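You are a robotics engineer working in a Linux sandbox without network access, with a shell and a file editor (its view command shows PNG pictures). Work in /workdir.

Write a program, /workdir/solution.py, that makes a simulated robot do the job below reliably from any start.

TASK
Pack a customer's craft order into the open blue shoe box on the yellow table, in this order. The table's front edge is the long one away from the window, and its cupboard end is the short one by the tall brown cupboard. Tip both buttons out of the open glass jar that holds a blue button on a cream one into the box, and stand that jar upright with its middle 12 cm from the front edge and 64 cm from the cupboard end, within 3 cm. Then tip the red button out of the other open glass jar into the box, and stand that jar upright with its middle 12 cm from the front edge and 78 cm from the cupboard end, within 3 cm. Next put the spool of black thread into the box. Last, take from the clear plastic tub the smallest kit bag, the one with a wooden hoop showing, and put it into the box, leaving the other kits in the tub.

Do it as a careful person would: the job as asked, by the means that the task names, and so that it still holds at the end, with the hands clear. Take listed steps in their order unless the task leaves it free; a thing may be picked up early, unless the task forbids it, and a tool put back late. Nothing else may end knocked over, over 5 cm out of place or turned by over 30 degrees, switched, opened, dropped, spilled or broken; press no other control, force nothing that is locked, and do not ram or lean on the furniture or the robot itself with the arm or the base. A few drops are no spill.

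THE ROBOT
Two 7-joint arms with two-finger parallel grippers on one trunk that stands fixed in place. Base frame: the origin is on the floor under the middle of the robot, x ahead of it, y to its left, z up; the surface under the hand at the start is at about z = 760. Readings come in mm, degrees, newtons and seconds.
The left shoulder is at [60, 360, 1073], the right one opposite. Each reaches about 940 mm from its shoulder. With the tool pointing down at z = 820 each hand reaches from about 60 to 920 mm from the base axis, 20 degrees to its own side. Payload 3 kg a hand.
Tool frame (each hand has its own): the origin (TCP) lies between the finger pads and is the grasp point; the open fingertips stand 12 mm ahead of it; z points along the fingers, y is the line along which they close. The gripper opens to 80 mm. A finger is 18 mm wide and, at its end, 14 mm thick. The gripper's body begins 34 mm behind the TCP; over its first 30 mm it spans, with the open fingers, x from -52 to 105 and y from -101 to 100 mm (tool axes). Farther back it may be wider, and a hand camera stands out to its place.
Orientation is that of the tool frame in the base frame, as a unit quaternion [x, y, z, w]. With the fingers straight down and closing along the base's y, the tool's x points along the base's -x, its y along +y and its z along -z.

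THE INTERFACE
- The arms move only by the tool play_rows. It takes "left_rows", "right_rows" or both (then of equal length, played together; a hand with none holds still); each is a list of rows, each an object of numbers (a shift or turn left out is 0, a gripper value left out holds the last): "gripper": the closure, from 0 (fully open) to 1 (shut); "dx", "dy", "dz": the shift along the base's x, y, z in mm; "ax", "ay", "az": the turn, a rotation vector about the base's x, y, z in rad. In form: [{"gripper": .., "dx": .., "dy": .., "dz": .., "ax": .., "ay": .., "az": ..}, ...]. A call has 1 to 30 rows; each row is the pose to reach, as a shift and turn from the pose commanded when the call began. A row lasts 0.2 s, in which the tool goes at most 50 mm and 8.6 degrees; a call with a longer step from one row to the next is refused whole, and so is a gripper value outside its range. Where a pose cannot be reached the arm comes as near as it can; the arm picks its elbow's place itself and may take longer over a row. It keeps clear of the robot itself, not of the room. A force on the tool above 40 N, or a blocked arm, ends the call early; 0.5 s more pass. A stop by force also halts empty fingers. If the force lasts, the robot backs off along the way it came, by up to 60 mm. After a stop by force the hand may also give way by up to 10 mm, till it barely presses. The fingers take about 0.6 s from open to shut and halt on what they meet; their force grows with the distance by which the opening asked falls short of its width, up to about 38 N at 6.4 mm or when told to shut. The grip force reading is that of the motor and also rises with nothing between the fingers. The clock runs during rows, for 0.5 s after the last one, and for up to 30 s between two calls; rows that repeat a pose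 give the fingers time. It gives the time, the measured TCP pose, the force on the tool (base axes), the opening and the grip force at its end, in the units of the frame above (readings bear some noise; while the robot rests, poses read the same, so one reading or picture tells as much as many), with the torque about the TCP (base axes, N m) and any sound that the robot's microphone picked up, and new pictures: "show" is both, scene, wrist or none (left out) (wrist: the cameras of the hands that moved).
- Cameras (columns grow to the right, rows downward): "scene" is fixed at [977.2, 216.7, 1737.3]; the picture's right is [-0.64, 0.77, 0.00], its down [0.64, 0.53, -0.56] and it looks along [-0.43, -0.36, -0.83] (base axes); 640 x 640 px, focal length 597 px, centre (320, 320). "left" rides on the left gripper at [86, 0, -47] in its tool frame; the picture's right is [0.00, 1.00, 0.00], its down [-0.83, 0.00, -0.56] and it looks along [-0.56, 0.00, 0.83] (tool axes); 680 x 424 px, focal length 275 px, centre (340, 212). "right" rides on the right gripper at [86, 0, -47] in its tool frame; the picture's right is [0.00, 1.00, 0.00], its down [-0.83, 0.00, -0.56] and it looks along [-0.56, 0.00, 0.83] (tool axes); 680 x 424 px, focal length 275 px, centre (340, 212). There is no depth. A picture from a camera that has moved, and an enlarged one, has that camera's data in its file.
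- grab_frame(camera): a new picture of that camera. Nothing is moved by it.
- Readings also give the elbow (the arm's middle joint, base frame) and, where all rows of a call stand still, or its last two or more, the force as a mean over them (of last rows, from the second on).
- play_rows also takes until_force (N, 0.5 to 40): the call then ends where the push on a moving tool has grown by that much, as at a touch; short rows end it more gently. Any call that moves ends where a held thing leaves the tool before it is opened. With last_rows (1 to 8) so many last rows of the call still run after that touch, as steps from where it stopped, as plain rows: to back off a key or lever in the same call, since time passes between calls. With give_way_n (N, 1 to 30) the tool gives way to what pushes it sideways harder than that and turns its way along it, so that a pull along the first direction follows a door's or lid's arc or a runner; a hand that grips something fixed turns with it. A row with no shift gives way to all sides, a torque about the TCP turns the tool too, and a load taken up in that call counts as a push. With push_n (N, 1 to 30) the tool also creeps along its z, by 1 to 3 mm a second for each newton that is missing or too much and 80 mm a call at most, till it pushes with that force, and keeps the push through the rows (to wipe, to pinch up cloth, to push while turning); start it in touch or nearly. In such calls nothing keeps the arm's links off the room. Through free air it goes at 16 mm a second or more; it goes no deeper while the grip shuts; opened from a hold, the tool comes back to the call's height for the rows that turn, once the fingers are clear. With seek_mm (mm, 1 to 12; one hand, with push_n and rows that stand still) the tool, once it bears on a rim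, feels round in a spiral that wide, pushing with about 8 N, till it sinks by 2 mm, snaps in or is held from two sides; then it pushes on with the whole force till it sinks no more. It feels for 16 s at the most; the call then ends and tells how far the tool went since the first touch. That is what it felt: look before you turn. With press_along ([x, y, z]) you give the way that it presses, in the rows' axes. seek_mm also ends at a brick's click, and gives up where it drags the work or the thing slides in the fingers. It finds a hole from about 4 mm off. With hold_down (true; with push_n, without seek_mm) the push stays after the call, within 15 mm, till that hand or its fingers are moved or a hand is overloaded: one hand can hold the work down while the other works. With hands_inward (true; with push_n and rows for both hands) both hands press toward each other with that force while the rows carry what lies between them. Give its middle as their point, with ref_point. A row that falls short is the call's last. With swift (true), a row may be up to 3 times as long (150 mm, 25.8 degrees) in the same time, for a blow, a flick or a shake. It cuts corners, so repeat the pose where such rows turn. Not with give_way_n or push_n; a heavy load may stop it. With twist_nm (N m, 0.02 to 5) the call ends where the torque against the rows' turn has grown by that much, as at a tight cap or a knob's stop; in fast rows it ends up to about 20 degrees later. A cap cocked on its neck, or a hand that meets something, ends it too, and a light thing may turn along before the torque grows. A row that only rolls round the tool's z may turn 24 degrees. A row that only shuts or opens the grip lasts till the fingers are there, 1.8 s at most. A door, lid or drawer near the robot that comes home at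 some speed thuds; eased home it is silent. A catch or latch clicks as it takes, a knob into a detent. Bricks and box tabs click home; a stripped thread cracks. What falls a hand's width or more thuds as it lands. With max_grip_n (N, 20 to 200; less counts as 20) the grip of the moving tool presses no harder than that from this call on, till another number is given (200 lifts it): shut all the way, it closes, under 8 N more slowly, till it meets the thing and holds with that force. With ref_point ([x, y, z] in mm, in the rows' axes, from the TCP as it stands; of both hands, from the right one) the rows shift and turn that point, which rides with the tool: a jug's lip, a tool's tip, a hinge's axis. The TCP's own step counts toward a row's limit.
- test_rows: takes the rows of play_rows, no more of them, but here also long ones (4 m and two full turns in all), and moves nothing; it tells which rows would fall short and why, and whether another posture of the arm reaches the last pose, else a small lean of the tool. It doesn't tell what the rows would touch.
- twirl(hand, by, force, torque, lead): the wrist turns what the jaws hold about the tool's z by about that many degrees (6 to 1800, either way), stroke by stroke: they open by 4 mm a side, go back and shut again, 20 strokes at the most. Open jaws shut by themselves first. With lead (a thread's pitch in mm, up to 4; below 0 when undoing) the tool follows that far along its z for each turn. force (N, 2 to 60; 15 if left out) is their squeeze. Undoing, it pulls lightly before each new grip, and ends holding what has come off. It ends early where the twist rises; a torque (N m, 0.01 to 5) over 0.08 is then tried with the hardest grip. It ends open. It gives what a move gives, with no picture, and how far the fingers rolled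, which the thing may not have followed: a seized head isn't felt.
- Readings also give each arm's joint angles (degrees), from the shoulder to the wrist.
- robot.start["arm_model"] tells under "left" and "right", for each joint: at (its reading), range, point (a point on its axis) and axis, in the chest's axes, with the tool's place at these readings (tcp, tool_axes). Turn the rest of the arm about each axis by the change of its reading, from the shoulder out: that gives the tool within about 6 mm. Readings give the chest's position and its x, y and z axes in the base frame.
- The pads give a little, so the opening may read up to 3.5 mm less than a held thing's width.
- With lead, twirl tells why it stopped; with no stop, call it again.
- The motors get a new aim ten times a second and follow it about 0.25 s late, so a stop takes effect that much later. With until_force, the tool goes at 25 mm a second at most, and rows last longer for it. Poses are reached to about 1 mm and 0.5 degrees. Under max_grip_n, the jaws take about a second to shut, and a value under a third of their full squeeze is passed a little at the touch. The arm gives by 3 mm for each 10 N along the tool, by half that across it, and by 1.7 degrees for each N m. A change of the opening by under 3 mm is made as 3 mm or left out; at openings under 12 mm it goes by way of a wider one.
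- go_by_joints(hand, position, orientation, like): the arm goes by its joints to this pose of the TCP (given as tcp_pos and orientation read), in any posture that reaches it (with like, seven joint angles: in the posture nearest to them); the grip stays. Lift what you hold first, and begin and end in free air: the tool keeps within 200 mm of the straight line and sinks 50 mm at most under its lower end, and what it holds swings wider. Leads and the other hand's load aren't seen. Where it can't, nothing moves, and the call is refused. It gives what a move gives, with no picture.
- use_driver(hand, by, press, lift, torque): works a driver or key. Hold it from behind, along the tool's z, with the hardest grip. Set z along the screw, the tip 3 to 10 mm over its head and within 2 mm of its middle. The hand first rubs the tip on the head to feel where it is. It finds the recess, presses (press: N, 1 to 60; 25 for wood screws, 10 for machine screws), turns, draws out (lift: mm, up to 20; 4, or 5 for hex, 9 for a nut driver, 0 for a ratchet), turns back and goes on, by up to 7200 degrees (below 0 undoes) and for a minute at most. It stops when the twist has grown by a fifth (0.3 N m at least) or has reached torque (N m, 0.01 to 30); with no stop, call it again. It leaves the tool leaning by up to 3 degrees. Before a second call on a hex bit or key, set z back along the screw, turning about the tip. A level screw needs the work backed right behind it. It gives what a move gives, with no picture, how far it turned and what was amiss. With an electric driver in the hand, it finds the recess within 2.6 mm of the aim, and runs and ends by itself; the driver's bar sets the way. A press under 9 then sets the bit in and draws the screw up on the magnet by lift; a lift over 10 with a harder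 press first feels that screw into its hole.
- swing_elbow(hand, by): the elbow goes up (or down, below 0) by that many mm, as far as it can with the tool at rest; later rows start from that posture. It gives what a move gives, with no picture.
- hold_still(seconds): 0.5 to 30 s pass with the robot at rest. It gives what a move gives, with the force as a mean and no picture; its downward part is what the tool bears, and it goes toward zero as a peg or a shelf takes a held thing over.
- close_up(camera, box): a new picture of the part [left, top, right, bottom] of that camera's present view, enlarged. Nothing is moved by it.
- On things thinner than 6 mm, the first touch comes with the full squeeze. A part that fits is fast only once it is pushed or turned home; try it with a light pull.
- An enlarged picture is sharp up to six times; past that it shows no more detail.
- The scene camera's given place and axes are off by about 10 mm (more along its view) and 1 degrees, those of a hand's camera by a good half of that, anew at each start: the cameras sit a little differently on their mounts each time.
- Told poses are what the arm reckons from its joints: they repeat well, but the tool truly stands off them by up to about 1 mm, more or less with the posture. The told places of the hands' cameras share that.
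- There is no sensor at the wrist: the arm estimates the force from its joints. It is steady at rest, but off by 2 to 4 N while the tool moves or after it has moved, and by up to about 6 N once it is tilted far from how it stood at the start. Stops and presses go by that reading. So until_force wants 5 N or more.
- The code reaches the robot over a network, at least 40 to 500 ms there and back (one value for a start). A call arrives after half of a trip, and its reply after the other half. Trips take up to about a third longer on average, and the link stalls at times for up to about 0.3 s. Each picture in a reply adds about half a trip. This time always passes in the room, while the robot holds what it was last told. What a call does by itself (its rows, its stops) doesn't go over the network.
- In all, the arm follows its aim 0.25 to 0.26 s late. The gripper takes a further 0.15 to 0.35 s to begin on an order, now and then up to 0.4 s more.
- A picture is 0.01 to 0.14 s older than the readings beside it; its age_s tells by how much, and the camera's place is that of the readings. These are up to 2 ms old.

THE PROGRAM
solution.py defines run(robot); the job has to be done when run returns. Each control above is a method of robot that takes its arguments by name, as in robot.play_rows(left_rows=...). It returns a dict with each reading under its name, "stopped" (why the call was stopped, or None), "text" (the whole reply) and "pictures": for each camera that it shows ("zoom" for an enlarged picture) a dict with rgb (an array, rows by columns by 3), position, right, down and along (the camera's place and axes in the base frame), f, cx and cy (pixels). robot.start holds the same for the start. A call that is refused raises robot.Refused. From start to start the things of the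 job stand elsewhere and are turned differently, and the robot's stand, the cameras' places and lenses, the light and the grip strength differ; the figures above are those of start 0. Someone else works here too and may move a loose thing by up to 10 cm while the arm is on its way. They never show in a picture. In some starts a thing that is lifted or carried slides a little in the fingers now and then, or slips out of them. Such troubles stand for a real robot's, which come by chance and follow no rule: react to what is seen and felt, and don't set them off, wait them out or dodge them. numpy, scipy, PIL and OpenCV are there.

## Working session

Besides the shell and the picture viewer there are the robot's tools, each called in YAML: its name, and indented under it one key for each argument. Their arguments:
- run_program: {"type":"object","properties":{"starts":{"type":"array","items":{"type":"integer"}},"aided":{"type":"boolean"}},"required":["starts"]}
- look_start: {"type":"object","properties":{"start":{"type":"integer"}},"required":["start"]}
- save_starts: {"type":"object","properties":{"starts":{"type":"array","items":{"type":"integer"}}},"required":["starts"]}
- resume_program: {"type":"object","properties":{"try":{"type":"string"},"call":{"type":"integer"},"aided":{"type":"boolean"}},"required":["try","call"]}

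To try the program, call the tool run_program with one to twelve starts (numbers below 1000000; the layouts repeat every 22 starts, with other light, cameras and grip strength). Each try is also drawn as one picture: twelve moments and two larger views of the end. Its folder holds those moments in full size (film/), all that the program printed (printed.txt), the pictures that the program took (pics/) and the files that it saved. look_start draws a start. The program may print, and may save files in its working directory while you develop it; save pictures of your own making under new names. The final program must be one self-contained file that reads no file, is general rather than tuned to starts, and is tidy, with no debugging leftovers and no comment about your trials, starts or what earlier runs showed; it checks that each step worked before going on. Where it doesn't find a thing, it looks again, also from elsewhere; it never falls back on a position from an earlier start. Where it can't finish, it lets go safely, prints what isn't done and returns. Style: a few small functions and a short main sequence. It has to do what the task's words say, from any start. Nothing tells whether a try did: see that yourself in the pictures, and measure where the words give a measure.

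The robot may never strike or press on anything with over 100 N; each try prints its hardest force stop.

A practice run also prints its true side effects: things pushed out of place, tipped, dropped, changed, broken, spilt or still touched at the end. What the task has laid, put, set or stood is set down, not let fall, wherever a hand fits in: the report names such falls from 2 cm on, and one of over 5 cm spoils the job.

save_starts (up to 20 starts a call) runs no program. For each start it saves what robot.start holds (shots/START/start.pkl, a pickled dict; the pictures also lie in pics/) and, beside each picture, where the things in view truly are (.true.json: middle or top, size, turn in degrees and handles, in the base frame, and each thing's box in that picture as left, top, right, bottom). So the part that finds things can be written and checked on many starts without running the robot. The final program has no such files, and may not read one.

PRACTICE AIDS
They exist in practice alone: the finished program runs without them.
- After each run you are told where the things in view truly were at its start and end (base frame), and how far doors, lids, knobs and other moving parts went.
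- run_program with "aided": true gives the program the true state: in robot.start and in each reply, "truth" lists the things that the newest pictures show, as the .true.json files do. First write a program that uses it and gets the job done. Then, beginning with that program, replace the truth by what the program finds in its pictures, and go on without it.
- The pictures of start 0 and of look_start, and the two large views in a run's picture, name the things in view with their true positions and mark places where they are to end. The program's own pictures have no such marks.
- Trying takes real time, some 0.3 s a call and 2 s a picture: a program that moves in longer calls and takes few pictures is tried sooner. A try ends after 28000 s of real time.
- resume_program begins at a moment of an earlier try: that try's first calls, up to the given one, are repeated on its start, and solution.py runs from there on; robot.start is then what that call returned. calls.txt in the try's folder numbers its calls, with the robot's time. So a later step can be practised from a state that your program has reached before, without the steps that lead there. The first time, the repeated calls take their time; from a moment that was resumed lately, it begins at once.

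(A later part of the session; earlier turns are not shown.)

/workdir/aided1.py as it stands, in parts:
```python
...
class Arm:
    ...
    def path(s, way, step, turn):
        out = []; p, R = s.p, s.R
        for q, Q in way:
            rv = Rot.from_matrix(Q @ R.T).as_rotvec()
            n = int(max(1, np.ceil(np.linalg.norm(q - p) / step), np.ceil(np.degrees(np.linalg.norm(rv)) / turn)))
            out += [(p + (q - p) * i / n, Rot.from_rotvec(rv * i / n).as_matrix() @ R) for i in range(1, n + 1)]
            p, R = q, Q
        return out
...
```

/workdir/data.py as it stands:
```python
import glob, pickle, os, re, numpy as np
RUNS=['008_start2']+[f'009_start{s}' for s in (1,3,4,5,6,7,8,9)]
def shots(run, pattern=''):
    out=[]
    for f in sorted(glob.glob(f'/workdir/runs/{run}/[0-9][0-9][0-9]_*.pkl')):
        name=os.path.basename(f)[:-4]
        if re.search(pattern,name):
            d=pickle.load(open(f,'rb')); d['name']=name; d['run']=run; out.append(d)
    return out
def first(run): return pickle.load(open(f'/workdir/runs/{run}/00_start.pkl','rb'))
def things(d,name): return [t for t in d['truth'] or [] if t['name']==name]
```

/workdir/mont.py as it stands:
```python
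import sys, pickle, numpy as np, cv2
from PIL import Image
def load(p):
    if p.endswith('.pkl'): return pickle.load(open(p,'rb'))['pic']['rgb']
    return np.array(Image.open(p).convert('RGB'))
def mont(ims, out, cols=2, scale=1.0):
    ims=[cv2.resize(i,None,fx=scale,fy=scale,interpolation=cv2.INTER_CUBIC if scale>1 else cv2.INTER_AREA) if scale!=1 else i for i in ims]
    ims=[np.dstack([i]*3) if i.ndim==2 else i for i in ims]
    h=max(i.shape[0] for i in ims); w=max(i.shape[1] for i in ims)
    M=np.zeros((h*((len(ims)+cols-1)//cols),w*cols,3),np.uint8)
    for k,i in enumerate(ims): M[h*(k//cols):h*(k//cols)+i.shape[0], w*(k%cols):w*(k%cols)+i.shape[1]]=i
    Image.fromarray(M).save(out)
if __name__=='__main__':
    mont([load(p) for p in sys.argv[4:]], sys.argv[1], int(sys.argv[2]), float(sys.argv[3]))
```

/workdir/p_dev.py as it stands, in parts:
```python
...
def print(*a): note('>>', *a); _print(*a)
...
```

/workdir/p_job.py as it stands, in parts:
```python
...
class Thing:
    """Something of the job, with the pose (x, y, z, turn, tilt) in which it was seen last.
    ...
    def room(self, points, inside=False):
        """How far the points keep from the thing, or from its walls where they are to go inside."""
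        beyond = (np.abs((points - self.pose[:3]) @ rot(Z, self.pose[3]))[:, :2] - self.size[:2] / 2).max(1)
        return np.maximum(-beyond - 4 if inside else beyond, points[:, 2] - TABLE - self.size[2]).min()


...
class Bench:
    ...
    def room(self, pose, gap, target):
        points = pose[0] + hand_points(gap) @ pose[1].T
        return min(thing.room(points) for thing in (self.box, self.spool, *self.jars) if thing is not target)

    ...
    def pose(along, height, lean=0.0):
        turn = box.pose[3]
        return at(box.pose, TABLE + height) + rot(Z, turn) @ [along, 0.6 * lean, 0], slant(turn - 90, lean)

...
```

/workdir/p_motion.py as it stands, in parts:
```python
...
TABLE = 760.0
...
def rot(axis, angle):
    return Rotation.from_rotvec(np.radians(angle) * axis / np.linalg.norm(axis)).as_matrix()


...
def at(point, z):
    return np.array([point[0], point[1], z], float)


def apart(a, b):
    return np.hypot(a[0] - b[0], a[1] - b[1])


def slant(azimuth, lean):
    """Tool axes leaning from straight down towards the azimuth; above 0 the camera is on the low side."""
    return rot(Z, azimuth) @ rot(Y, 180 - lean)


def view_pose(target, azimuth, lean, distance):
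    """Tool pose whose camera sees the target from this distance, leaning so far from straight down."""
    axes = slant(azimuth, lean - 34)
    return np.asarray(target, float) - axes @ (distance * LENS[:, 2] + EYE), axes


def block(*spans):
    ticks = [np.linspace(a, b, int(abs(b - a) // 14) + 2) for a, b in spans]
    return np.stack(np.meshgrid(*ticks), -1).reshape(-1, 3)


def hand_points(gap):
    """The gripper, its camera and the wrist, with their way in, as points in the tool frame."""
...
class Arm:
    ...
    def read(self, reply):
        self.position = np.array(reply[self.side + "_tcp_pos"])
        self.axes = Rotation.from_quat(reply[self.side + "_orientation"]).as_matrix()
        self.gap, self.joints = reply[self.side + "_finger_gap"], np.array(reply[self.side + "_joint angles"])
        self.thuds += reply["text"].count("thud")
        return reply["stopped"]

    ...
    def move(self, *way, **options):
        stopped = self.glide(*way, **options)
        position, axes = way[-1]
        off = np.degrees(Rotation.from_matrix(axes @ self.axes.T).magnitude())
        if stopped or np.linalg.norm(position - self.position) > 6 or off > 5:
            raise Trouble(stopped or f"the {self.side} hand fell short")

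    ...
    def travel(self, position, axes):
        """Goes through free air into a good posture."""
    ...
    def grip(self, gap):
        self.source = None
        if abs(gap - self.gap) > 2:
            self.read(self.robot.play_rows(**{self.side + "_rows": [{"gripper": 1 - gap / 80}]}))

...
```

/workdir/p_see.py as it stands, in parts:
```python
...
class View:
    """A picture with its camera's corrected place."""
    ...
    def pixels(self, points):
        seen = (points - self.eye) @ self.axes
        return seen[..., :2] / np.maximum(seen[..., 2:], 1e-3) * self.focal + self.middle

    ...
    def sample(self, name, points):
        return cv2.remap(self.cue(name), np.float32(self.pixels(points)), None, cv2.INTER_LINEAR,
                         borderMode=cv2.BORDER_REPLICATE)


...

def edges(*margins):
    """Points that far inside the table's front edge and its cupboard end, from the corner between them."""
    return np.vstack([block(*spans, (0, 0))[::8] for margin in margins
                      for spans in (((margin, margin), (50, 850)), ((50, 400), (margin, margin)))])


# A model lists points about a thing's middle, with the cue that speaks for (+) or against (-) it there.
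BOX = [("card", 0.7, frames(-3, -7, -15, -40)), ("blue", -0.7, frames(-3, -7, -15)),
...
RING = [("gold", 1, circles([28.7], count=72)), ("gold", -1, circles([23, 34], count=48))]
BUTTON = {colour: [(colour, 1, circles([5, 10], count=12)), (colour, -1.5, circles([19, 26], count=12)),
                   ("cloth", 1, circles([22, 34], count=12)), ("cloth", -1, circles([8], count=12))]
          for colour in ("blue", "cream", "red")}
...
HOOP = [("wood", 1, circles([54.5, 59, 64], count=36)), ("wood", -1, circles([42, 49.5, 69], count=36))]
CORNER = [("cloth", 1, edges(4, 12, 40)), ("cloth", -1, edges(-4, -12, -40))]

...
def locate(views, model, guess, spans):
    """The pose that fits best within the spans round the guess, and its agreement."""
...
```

```bash
cd /workdir/runs; echo ====5; awk '/second jar$/{f=1} f' 011_start5/log.txt | cut -c1-190 | (head -24; echo ...; tail -8); echo ====10;  grep -B22 "not to be seen" 011_start10/log.txt | cut -c1-170; echo ===6; grep -B7 "red button is not" 011_start6/log.txt | cut -c1-170; grep -h "SPOT the box" 011_start{6,10,12}/log.txt | cut -c14-80 | paste - - -
```

```text
====5
>> Done: emptying and standing the second jar
#62 stand_by-find go_b l t=136.3 p=[380,83,1291] Fz=-0.4 gap=80.1/0.1 q=[34,-30,2,119,8,79,-34] 
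#63 stand_by-find look left
    SPOT the box [513,-286,876,91,0] s=0.72 err=[1,-2] dyaw=0.1
#64 pack_spool-take_spool play r t=137.7 p=[379,-662,1292] Fz=-0.4 gap=64.0/0.0 q=[-21,-17,-22,102,6,98,-112] 
#65 take_spool-find go_b r t=141.1 p=[634,-87,972] Fz=-0.5 gap=64.0/0.1 q=[37,18,-12,111,5,45,-3] 
#66 take_spool-find look right
    SPOT the spool [729,-46,781,0,0] s=1.15 err=[1,-1]
#67 pack_spool-take_spool go_b r t=143.4 p=[729,-46,985] Fz=0.1 gap=64.0/0.2 q=[32,40,-11,72,7,67,-3] 
#68 pack_spool-take_spool play r t=145.2 p=[729,-47,836] Fz=-1.8 gap=64.0/0.2 q=[32,50,-10,77,10,52,-5] 
#69 take_spool-confirm look right
    SPOT the spool [730,-48,781,0,0] s=1.18 err=[2,-3]
#70 pack_spool-take_spool play r t=146.7 p=[729,-47,792] Fz=0.6 gap=64.0/0.0 q=[32,55,-9,75,10,49,-5] 
#71 take_spool-seize play r t=148.1 p=[729,-47,791] Fz=0.5 gap=15.7/34.2 q=[32,55,-9,76,10,49,-5] 
#72 pack_spool-take_spool play r t=150.1 p=[728,-47,984] Fz=-1.1 gap=15.7/33.6 q=[33,39,-12,73,8,67,-4] 
#73 pack_spool go_b r t=152.9 p=[540,-236,985] Fz=-0.5 gap=15.7/33.3 q=[27,-3,-15,136,18,45,-2] 
#74 pack_spool-confirm look right spool[540,-233,976]t15
    SPOT the box [450,-232,876,4,0] s=0.31 err=[-62,52] dyaw=-86.5
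>> Mishap: the box is not where it was
#75 stand_by-find go_b l t=154.9 p=[377,87,1292] Fz=-1.5 gap=80.1/0.1 q=[34,-31,2,120,8,79,-34] 
#76 stand_by-find look left
    SPOT the box [512,-285,876,91,0] s=0.72 err=[0,-1] dyaw=0.2
#77 pack_spool go_b r t=156.3 p=[540,-235,985] Fz=-0.1 gap=15.7/33.9 q=[27,-3,-15,136,18,45,-2] 
#78 pack_spool-confirm look right spool[539,-232,976]t15
...
====10
    SPOT the cream button [493,685,770,0,0] s=0.00 err=[-197,435]
>> Done: emptying and standing the first jar
#37 stand_by-find go_b r t=95.9 p=[402,-606,1292] Fz=-1.1 gap=79.9/0.1 q=[-19,-21,-17,107,7,96,-105] 
#38 stand_by-find look right
    SPOT the box [537,-234,876,95,0] s=0.86 err=[2,-5] dyaw=-0.9
#39 take_jar-find go_b l t=100.7 p=[662,265,988] Fz=1.9 gap=79.7/0.1 q=[39,21,-32,105,9,62,-27] 
#40 take_jar-find look left
    SPOT the red button [689,247,770,0,0] s=1.19 err=[-1,-3]
#41 take_jar-find go_b l t=103.8 p=[640,321,1094] Fz=1.1 gap=79.7/0.1 q=[36,8,-32,105,0,71,-51] 
#42 take_jar-find look left
    SPOT the red button [689,250,770,0,0] s=1.37 err=[-1,0]
    SPOT the second jar [689,250,832,0,0] s=0.61 err=[-1,0]
#43 take_jar-find go_b l t=106.7 p=[670,276,988] Fz=1.1 gap=79.7/0.0 q=[34,20,-28,105,6,60,-50] 
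#44 take_jar-find look left
    SPOT the red button [684,251,770,0,0] s=1.20 err=[-6,1]
#45 take_jar-find go_b l t=109.8 p=[543,263,1200] Fz=1.3 gap=79.7/0.1 q=[32,-9,-19,108,-2,86,8] 
#46 take_jar-find look left
    SPOT the red button [685,250,770,0,0] s=1.33 err=[-5,0]
    SPOT the second jar [691,247,832,0,0] s=0.67 err=[1,-3]
#47 take_jar-find go_b l t=112.5 p=[658,251,988] Fz=2.3 gap=79.7/0.0 q=[27,19,-19,105,7,62,0] 
#48 take_jar-find look left
    SPOT the red button [690,247,770,0,0] s=1.19 err=[0,-3]
>> Mishap: the second jar is not to be seen
===6
#40 take_jar-find look left
    SPOT the red button [694,246,770,0,0] s=1.28 err=[4,-4]
    SPOT the second jar [691,250,832,0,0] s=0.96 err=[1,0]
#41 empty_jar-take_jar go_b l t=87.9 p=[675,308,985] Fz=0.6 gap=80.0/0.2 q=[-7,17,1,115,62,58,-121] 
#42 empty_jar-take_jar play l t=89.7 p=[677,297,882] Fz=-0.2 gap=80.0/0.1 q=[-4,28,0,114,69,53,-131] 
#43 take_jar-confirm look left
    SPOT the red button [691,261,770,0,0] s=2.00 err=[1,11]
>> Mishap: the red button is not where it was
box [512,-144,876,69,0] s=0.58 err=[-1,-1] dyaw=-0.0	box [510,-142,876,70,0] s=0.65 err=[-3,1] dyaw=0.9	box [512,-142,876,69,0] s=0.54 err=[-1,1] dyaw=0.3
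box [510,-142,876,70,0] s=0.63 err=[-3,1] dyaw=0.6	box [511,-142,876,70,0] s=0.62 err=[-2,1] dyaw=1.1	box [510,-141,876,69,0] s=0.54 err=[-3,2] dyaw=0.2
box [510,-145,876,70,0] s=0.62 err=[-3,-2] dyaw=0.7	box [510,-143,876,70,0] s=0.65 err=[-3,0] dyaw=0.9	box [511,-141,876,70,0] s=0.37 err=[-2,2] dyaw=1.1
box [512,-143,876,69,0] s=0.63 err=[-1,0] dyaw=0.2	box [515,-141,876,70,0] s=0.36 err=[2,2] dyaw=0.5	box [511,-142,876,70,0] s=0.62 err=[-2,1] dyaw=0.7
box [513,-140,876,70,0] s=0.38 err=[0,3] dyaw=0.7	box [511,-143,876,70,0] s=0.62 err=[-2,0] dyaw=0.5	box [513,-140,876,70,0] s=0.37 err=[0,3] dyaw=1.0
box [536,-229,876,95,0] s=0.60 err=[1,0] dyaw=-0.6	box [536,-233,876,95,0] s=0.86 err=[1,-4] dyaw=-0.8	box [538,-233,876,95,0] s=0.76 err=[3,-4] dyaw=-1.1
box [537,-234,876,95,0] s=0.86 err=[2,-5] dyaw=-0.9	box [537,-233,876,95,0] s=0.86 err=[2,-4] dyaw=-0.8	box [537,-233,876,95,0] s=0.76 err=[2,-4] dyaw=-0.7
box [537,-234,876,95,0] s=0.87 err=[2,-5] dyaw=-1.0	box [470,-174,876,5,0] s=0.33 err=[-65,55] dyaw=-91.3	box [537,-233,876,95,0] s=0.81 err=[2,-4] dyaw=-0.7
box [472,-191,876,14,0] s=0.32 err=[-63,38] dyaw=-82.2	box [537,-233,876,95,0] s=0.83 err=[2,-4] dyaw=-1.0	box [472,-191,876,14,0] s=0.32 err=[-63,38] dyaw=-81.7
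box [536,-233,876,95,0] s=0.84 err=[1,-4] dyaw=-0.6	box [471,-175,876,5,0] s=0.33 err=[-64,54] dyaw=-90.9	box [537,-233,876,95,0] s=0.83 err=[2,-4] dyaw=-0.8
box [470,-176,876,4,0] s=0.32 err=[-65,53] dyaw=-92.0	box [529,-160,876,92,0] s=0.56 err=[-1,-2] dyaw=0.1	box [530,-161,876,91,0] s=0.86 err=[0,-3] dyaw=-0.8
box [531,-160,876,91,0] s=0.77 err=[1,-2] dyaw=-0.6	box [529,-161,876,91,0] s=0.85 err=[-1,-3] dyaw=-0.7	box [530,-160,876,91,0] s=0.79 err=[0,-2] dyaw=-0.5
box [529,-160,876,91,0] s=0.84 err=[-1,-2] dyaw=-0.9	box [468,-110,876,14,0] s=0.34 err=[-62,48] dyaw=-78.0	box [530,-160,876,92,0] s=0.83 err=[0,-2] dyaw=-0.4
box [468,-109,876,15,0] s=0.35 err=[-62,49] dyaw=-77.0	box [529,-160,876,91,0] s=0.82 err=[-1,-2] dyaw=-1.0	box [473,-111,876,9,0] s=0.33 err=[-57,47] dyaw=-83.1
box [529,-159,876,92,0] s=0.83 err=[-1,-1] dyaw=-0.3	box [527,-156,876,92,0] s=0.37 err=[-3,2] dyaw=-0.3	box [530,-161,876,92,0] s=0.84 err=[0,-3] dyaw=-0.3
box [477,-105,876,7,0] s=0.33 err=[-53,53] dyaw=-85.4		
```

```bash
cd /workdir; tail -9 runs/011_start5/log.txt | cut -c1-200; tail -9 runs/011_start12/log.txt | cut -c1-200; grep -h corner runs/011*/log.txt
cat > dv2.py <<'E'
from data import *
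exec(open('/workdir/p_motion.py').read()+open('/workdir/p_see.py').read()+open('/workdir/p_job.py').read())
import time
from mont import mont
def runs(prefix): return sorted(os.path.basename(r) for r in glob.glob(f'/workdir/runs/{prefix}_*'))
def view(d):
    if 'scan' in d['name']:
        later=[x for x in shots(d['run'],'find') if x['cam']==d['cam']][0]; return View(d['pic'],later['mount'],later['balance'])
    return View(d['pic'],d['mount'],d['balance'])
def near(d,name,p):
    T=[np.array(t['centre']) for t in things(d,name)]
    return min(T,key=lambda c:apart(c,p)) if T else np.full(3,np.nan)
def draw(v,model,pose):
    im=v.rgb.copy(); R=Rotation.from_euler('ZY',pose[3:],degrees=True).as_matrix()
    for cue,w,P in model[:1]:
        for u in v.pixels(P@R.T+pose[:3]):
            if abs(u).max()<2000: cv2.circle(im,tuple(int(x) for x in u.round()),1,(0,255,0),-1)
    return im
E
python mont.py v/m.png 2 1 runs/011_start13/016*.pkl runs/011_start13/021*.pkl runs/011_start10/040*.pkl runs/011_start5/074*.pkl runs/011_start5/063*.pkl runs/011_start5/014*.pkl
```

```text
>> Mishap: the box is not where it was
>> Not done: packing the spool; packing the kit
#91 run-withdraw go_b l t=166.3 p=[480,330,1180] Fz=-1.1 gap=80.1/0.1 q=[2,-25,1,128,0,77,3] 
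#92 run-withdraw play r t=168.3 p=[729,-48,985] Fz=-0.2 gap=15.7/34.3 q=[31,39,-8,73,6,67,-3] 
#93 withdraw-set_down play r t=170.3 p=[729,-46,812] Fz=0.9 gap=15.7/34.4 q=[30,52,-6,76,7,50,-3] 
#94 withdraw-set_down play r t=172.2 p=[729,-46,791] Fz=0.9 gap=15.7/34.5 q=[30,55,-6,76,7,49,-3] stopped in row 6 (right hand): the force on the tool changed by as much as was asked; the commanded 
#95 withdraw-set_down play r t=173.4 p=[729,-46,791] Fz=1.1 gap=45.8/0.0 q=[30,55,-6,76,7,49,-3] 
#96 withdraw-rise play r t=175.6 p=[728,-46,985] Fz=-0.5 gap=45.8/0.1 q=[30,39,-7,73,4,66,-2] 
#97 run-withdraw go_b r t=178.3 p=[479,-330,1180] Fz=0.4 gap=45.8/0.0 q=[11,-25,-6,128,-2,76,6] 
>> Mishap: the box is not where it was
>> Not done: packing the spool; packing the kit
#90 run-withdraw play l t=155.0 p=[716,51,985] Fz=-0.8 gap=16.1/22.0 q=[23,36,2,78,-1,65,0] 
#91 withdraw-set_down play l t=157.0 p=[718,52,811] Fz=0.2 gap=16.1/22.1 q=[23,50,2,81,-1,48,0] 
#92 withdraw-set_down play l t=159.0 p=[717,51,790] Fz=0.1 gap=16.1/22.3 q=[23,52,2,81,-2,46,0] stopped in row 7 (left hand): the force on the tool changed by as much as was asked; the commanded p
#93 withdraw-set_down play l t=160.2 p=[717,51,791] Fz=0.0 gap=46.1/0.1 q=[23,52,2,81,-2,46,0] 
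#94 withdraw-rise play l t=162.5 p=[716,52,984] Fz=-0.7 gap=46.1/0.0 q=[22,36,3,79,-1,64,0] 
#95 run-withdraw go_b l t=165.1 p=[480,330,1180] Fz=-0.8 gap=46.1/0.0 q=[8,-25,-4,128,-1,76,5] 
#96 run-withdraw go_b r t=168.1 p=[480,-330,1180] Fz=1.3 gap=79.9/0.0 q=[-14,-26,15,128,6,77,-2] 
    SPOT the table's corner [338,26,760,0,0] s=0.65 goal err=[-6.0,516.0]
    SPOT the table's corner [386,53,760,0,0] s=0.72 goal err=[-2.0,593.0]
    SPOT the table's corner [383,-541,760,0,0] s=0.62 goal err=[-4.0,-2.0]
    SPOT the table's corner [386,26,760,0,0] s=0.72 goal err=[-6.0,516.0]
    SPOT the table's corner [387,-31,760,0,0] s=0.74 goal err=[-4.0,509.0]
    SPOT the table's corner [385,-3,760,0,0] s=0.69 goal err=[-2.0,536.0]
```

View /workdir/v/m.png

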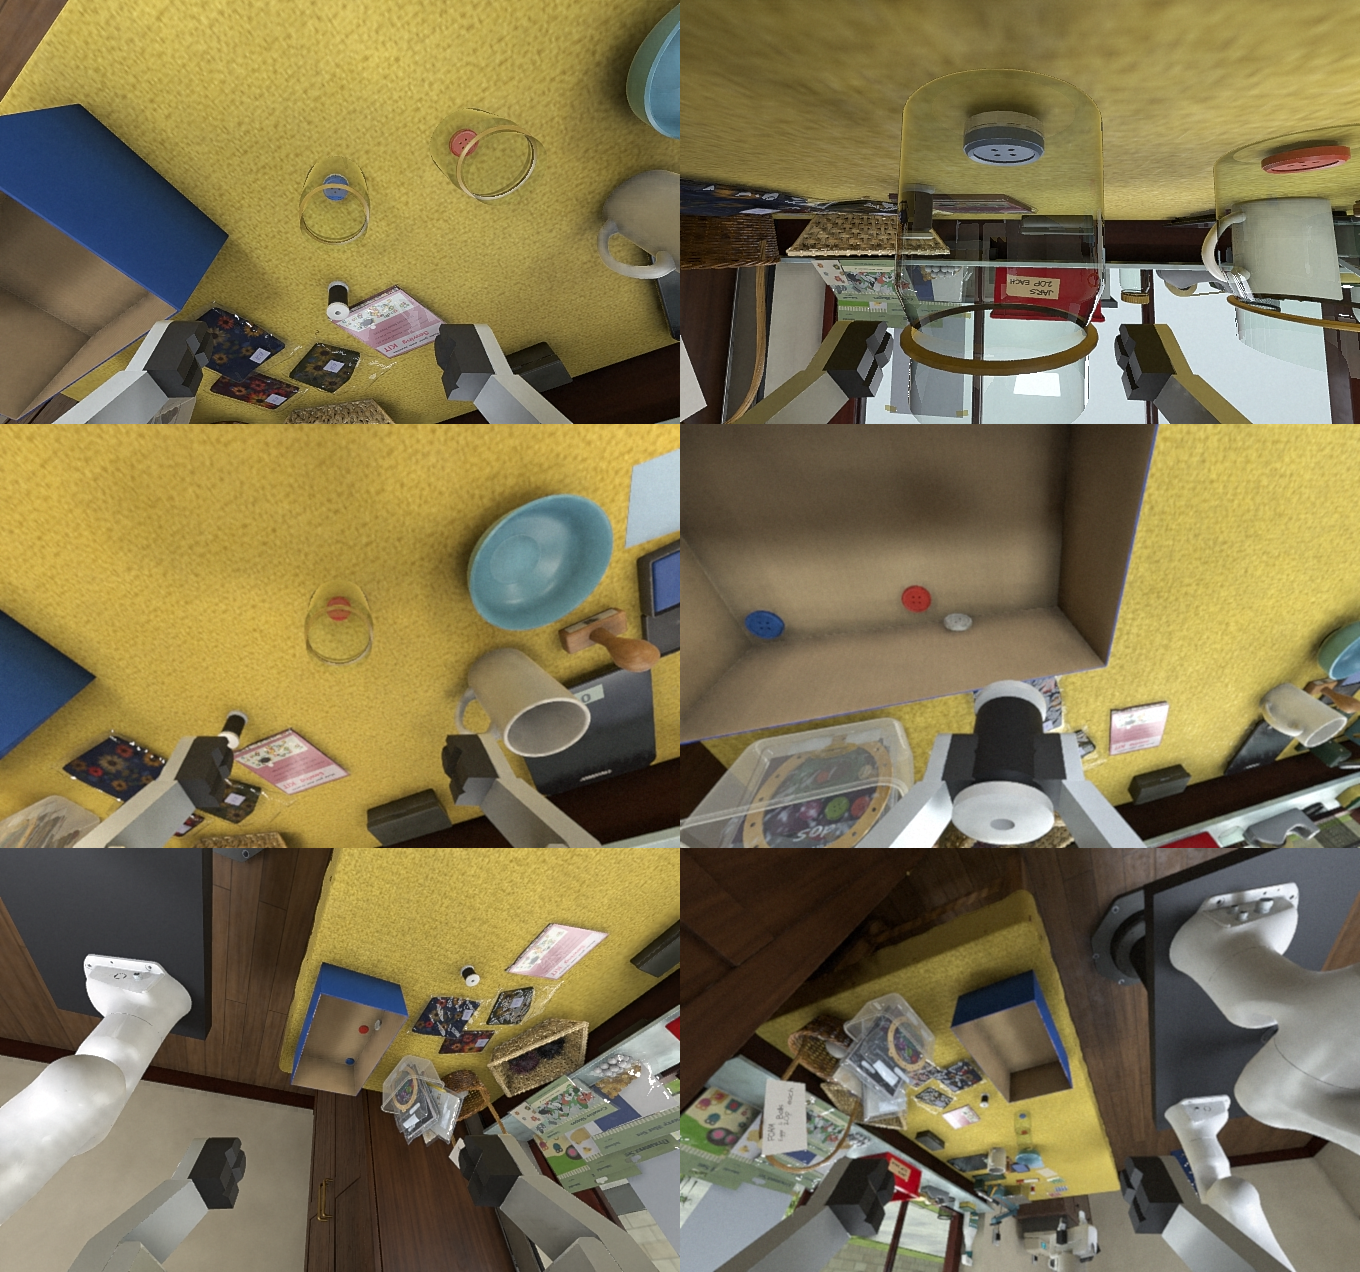

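```bash
cd /workdir; cat > e5.py <<'E'
def run(robot):
    L, R = Arm(robot, 'left'), Arm(robot, 'right')
    robot.grab_frame(camera='right')
    robot.close_up(camera='right', box=[220, 260, 460, 424])
    p = R.position
    L.travel(*view_pose(p, -90, 88, 300))
    robot.close_up(camera='left', box=[290, 172, 390, 252])
    R.move((p, slant(90, 0)))
    robot.close_up(camera='left', box=[290, 172, 390, 252])
    R.grip(80)
    robot.close_up(camera='left', box=[290, 172, 390, 252])
E
cat p_motion.py p_see.py p_job.py e5.py p_dev.py > solution.py; tail -3 runs/011_start5/calls.txt | cut -c1-200
```

```text
95 173.4 s play_rows
96 175.6 s play_rows
97 178.3 s go_by_joints
```

resume_program:
  try: "011_start5"
  call: 97
  aided: true

```text
start 5: the program ran to its end; ended at 186 s after 8 calls; force stops 0; side effects: spool is still touched; picture: runs/012_start5/film.png
truly, at the start (base frame, mm): tall jam jar middle [650.0, 120.0, 804.0], turned -90.0 degrees; shoe box middle [512.0, -284.0, 818.0], turned 91.0 degrees; coat button middle [650.0, 120.0, 771.0], turned -90.0 degrees; coat button middle [650.0, 120.0, 766.0], turned -90.0 degrees; yellow table top [550.0, 320.0, 760.0], turned -90.0 degrees; tall jam jar middle [690.0, 250.0, 804.0], turned -90.0 degrees; coat button middle [690.0, 250.0, 766.0], turned -90.0 degrees; thread spool middle [728.0, -45.0, 781.0], turned -46.0 degrees; stock shoe box top [512.0, -284.0, 764.0], turned 91.0 degrees; dream catcher kit middle [759.0, -414.0, 860.0], turned -90.0 degrees; colouring kit middle [813.0, -384.0, 891.0], turned -91.0 degrees; scratch art kit middle [783.0, -418.0, 867.0], turned -91.0 degrees; handwritten price card middle [959.0, -453.0, 1021.0], turned -90.0 degrees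; lolly stick kit middle [829.0, -420.0, 871.0], turned -89.0 degrees
truly, at the end (base frame, mm): tall jam jar middle [508.0, 609.0, 804.0], turned -159.0 degrees; shoe box middle [512.0, -284.0, 818.0], turned 91.0 degrees; coat button middle [587.0, -415.0, 766.0], turned -102.0 degrees; coat button middle [599.0, -244.0, 778.0], turned 83.0 degrees; yellow table top [550.0, 320.0, 760.0], turned -90.0 degrees; tall jam jar middle [505.0, 750.0, 804.0], turned -90.0 degrees; coat button middle [576.0, -281.0, 766.0], turned 81.0 degrees; thread spool middle [510.0, -329.0, 1171.0], turned 18.0 degrees; stock shoe box top [512.0, -284.0, 764.0], turned 91.0 degrees; dream catcher kit middle [759.0, -414.0, 860.0], turned -90.0 degrees; colouring kit middle [813.0, -384.0, 891.0], turned -91.0 degrees; scratch art kit middle [783.0, -418.0, 867.0], turned -91.0 degrees
truly, parts that move: kitchen scale tare button slides from 0 (shut) to 2 (open) mm: -0 at the start, -0 to -0 on the way, -0 at the end
```

```bash
cd /workdir; python mont.py v/m.png 3 0.7 runs/012_start5/00[1-9]*.pkl
```

```text
(no output)
```

View /workdir/v/m.png

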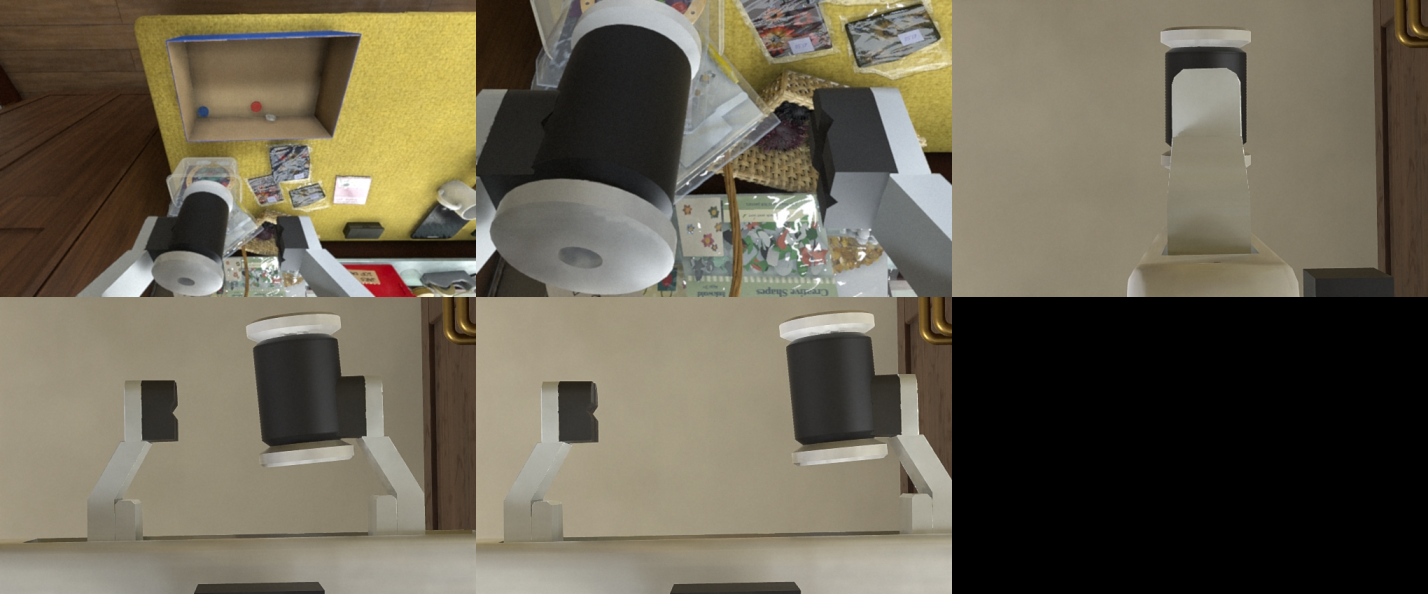

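```bash
cd /workdir; python - <<'E'
s=open('p_see.py').read()
a=s.index('def edges'); b=s.index('# A model lists')
s=s[:a]+'''def edges(*margins):
    """Points that far inside the table's front edge and its cupboard end, from the corner between them."""
    return np.array([point for margin in margins for t in np.linspace(0, 1, 10)
                     for point in ((margin, 50 + 800 * t, 0), (50 + 330 * t, margin, 0))])


'''+s[b:]
s=s.replace("edges(-4, -12, -40)","edges(-4, -12, -40, -100)")
open('p_see.py','w').write(s)
E
cat > t15.py <<'E'
from dv2 import *
rows=[]
for run in runs('011'):
    D=shots(run,'scan'); V=[view(d) for d in D]; allt=dict(truth=sum([d['truth'] for d in D],[])+first(run)['truth'])
    corner=np.array(things(allt,'yellow table')[0]['top'])-[160,860,0]
    p,s=locate(V,CORNER,[400,-500,TABLE,0,0],[200,250,0,15,0]); g=p[:3]+rot(Z,p[3])@[120,780,0]-corner-[120,780,0]
    q,f=locate(V,CORNER,[400,corner[1]+230,TABLE,0,0],[200,170,0,15,0])
    print(run,f'corner {(p[:2]-corner[:2]).round(1)} {p[3]:.2f} goal {g[:2].round(1)} s={s:.2f} false {q.round()} {f:.2f}')
    for d in shots(run,'scan|take_jar-find|stand_jar-find'):
        if d['cam']!='left': continue
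        v=view(d)
        for j in things(d,'tall jam jar'):
            c=at(j['centre'],832); r=c-v.eye; u=v.pixels(c)
            if not(40<u[0]<640 and 30<u[1]<290): continue
            p,s=locate([v],RING,[*c,0,0],[20,20,0,0,0]); b=near(d,'coat button',c); sb=np.nan
            if apart(b,c)<10: sb=max(locate([v],BUTTON[k],[*b[:2],z,0,0],[10,10,0,0,0])[1] for k,z in(('blue',771.5),('red',766.5)))
            rows.append((np.degrees(np.arctan2(np.hypot(*r[:2]),-r[2])),np.linalg.norm(r),s,apart(p,c),sb))
rows=np.array(rows)
for lo,hi in((0,15),(15,25),(25,33),(33,40),(40,48),(48,60)):
  for dl,dh in((0,330),(330,600)):
    m=rows[(rows[:,0]>=lo)&(rows[:,0]<hi)&(rows[:,1]>dl)&(rows[:,1]<dh)]
    if len(m): print(lo,hi,dl,len(m),'ring',m[:,2].min().round(2),np.median(m[:,2]).round(2),'err',m[:,3].max().round(1),'button',np.nanmin(m[:,4]).round(2),np.nanmedian(m[:,4]).round(2))
d=shots('011_start13','016')[0]; v=view(d)
class B: pass
box=Thing('b',(311,191,116)); box.pose=np.array([530,-130,876,90,0.]); j2=Thing('j',(66,66,88)); j2.pose=np.array([690,300,832,0,0.]); sp=Thing('s',(28,28,43)); sp.pose=np.array([773,79,781,0,0.])
for az in range(-125,20,10):
    place=[650,170]; P=at(place,843)+hand_points(80)@slant(az,50).T
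    under = at(place, TABLE) + block((-150, -70), (-25, 25), (0, 0)) @ rot(Z, az).T
    print(az,[round(t.room(P)) for t in(box,j2,sp)],v.sample('cloth',under[None]).mean().round(2))
E
python t15.py 2>&1 | grep -v Warn
```

```text
011_start1 corner [-4.8 -1.8] 0.16 goal [-6.9 -1.5] s=0.58 false [337. -90. 760.   0.   0.] 0.40
011_start10 corner [-9.6 -1.3] -0.54 goal [-2.3 -2.5] s=0.68 false [ 381. -142.  760.   -1.    0.] 0.51
011_start12 corner [-8.4 -1.2] -0.28 goal [-4.6 -1.8] s=0.67 false [ 384. -476.  760.   -0.    0.] 0.45
011_start13 corner [-8.5 -1.4] -0.47 goal [-2.  -2.4] s=0.72 false [ 385. -413.  760.    0.    0.] 0.46
011_start5 corner [ -7.1 207.3] -0.31 goal [ -2.9 206.7] s=0.44 false [ 389. -141.  760.    0.    0.] 0.52
011_start6 corner [-2.3 -3.8] 0.29 goal [-6.3 -3.2] s=0.60 false [ 384. -144.  760.   -0.    0.] 0.41
15 25 0 1 ring 1.15 1.15 err 0.9 button 1.75 1.75
15 25 330 1 ring 1.13 1.13 err 1.1 button 2.0 2.0
25 33 0 30 ring 0.72 1.05 err 2.9 button 1.18 1.31
25 33 330 14 ring 0.61 0.92 err 2.7 button 1.34 1.45
33 40 0 12 ring 0.91 1.14 err 1.4 button 1.61 1.66
33 40 330 11 ring 0.83 1.05 err 3.0 button 1.68 1.84
40 48 330 3 ring 0.74 0.96 err 1.9 button 2.0 2.0
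48 60 330 1 ring 1.53 1.53 err 1.9 button 1.64 1.64
-125 [101, -14, 52] 0.99
-115 [108, -28, 58] 0.88
-105 [116, -29, 59] 0.89
-95 [125, -22, 57] 0.94
-85 [125, -1, 66] 1.0
-75 [116, 12, 73] 1.0
-65 [108, 3, 80] 1.0
-55 [96, 3, 88] 1.0
-45 [81, 0, 95] 1.0
-35 [69, 0, 99] 1.0
-25 [58, 1, 102] 1.0
-15 [50, 13, 103] 1.0
-5 [44, 24, 98] 1.0
5 [32, 32, 89] 1.0
15 [20, 36, 81] 1.0
```

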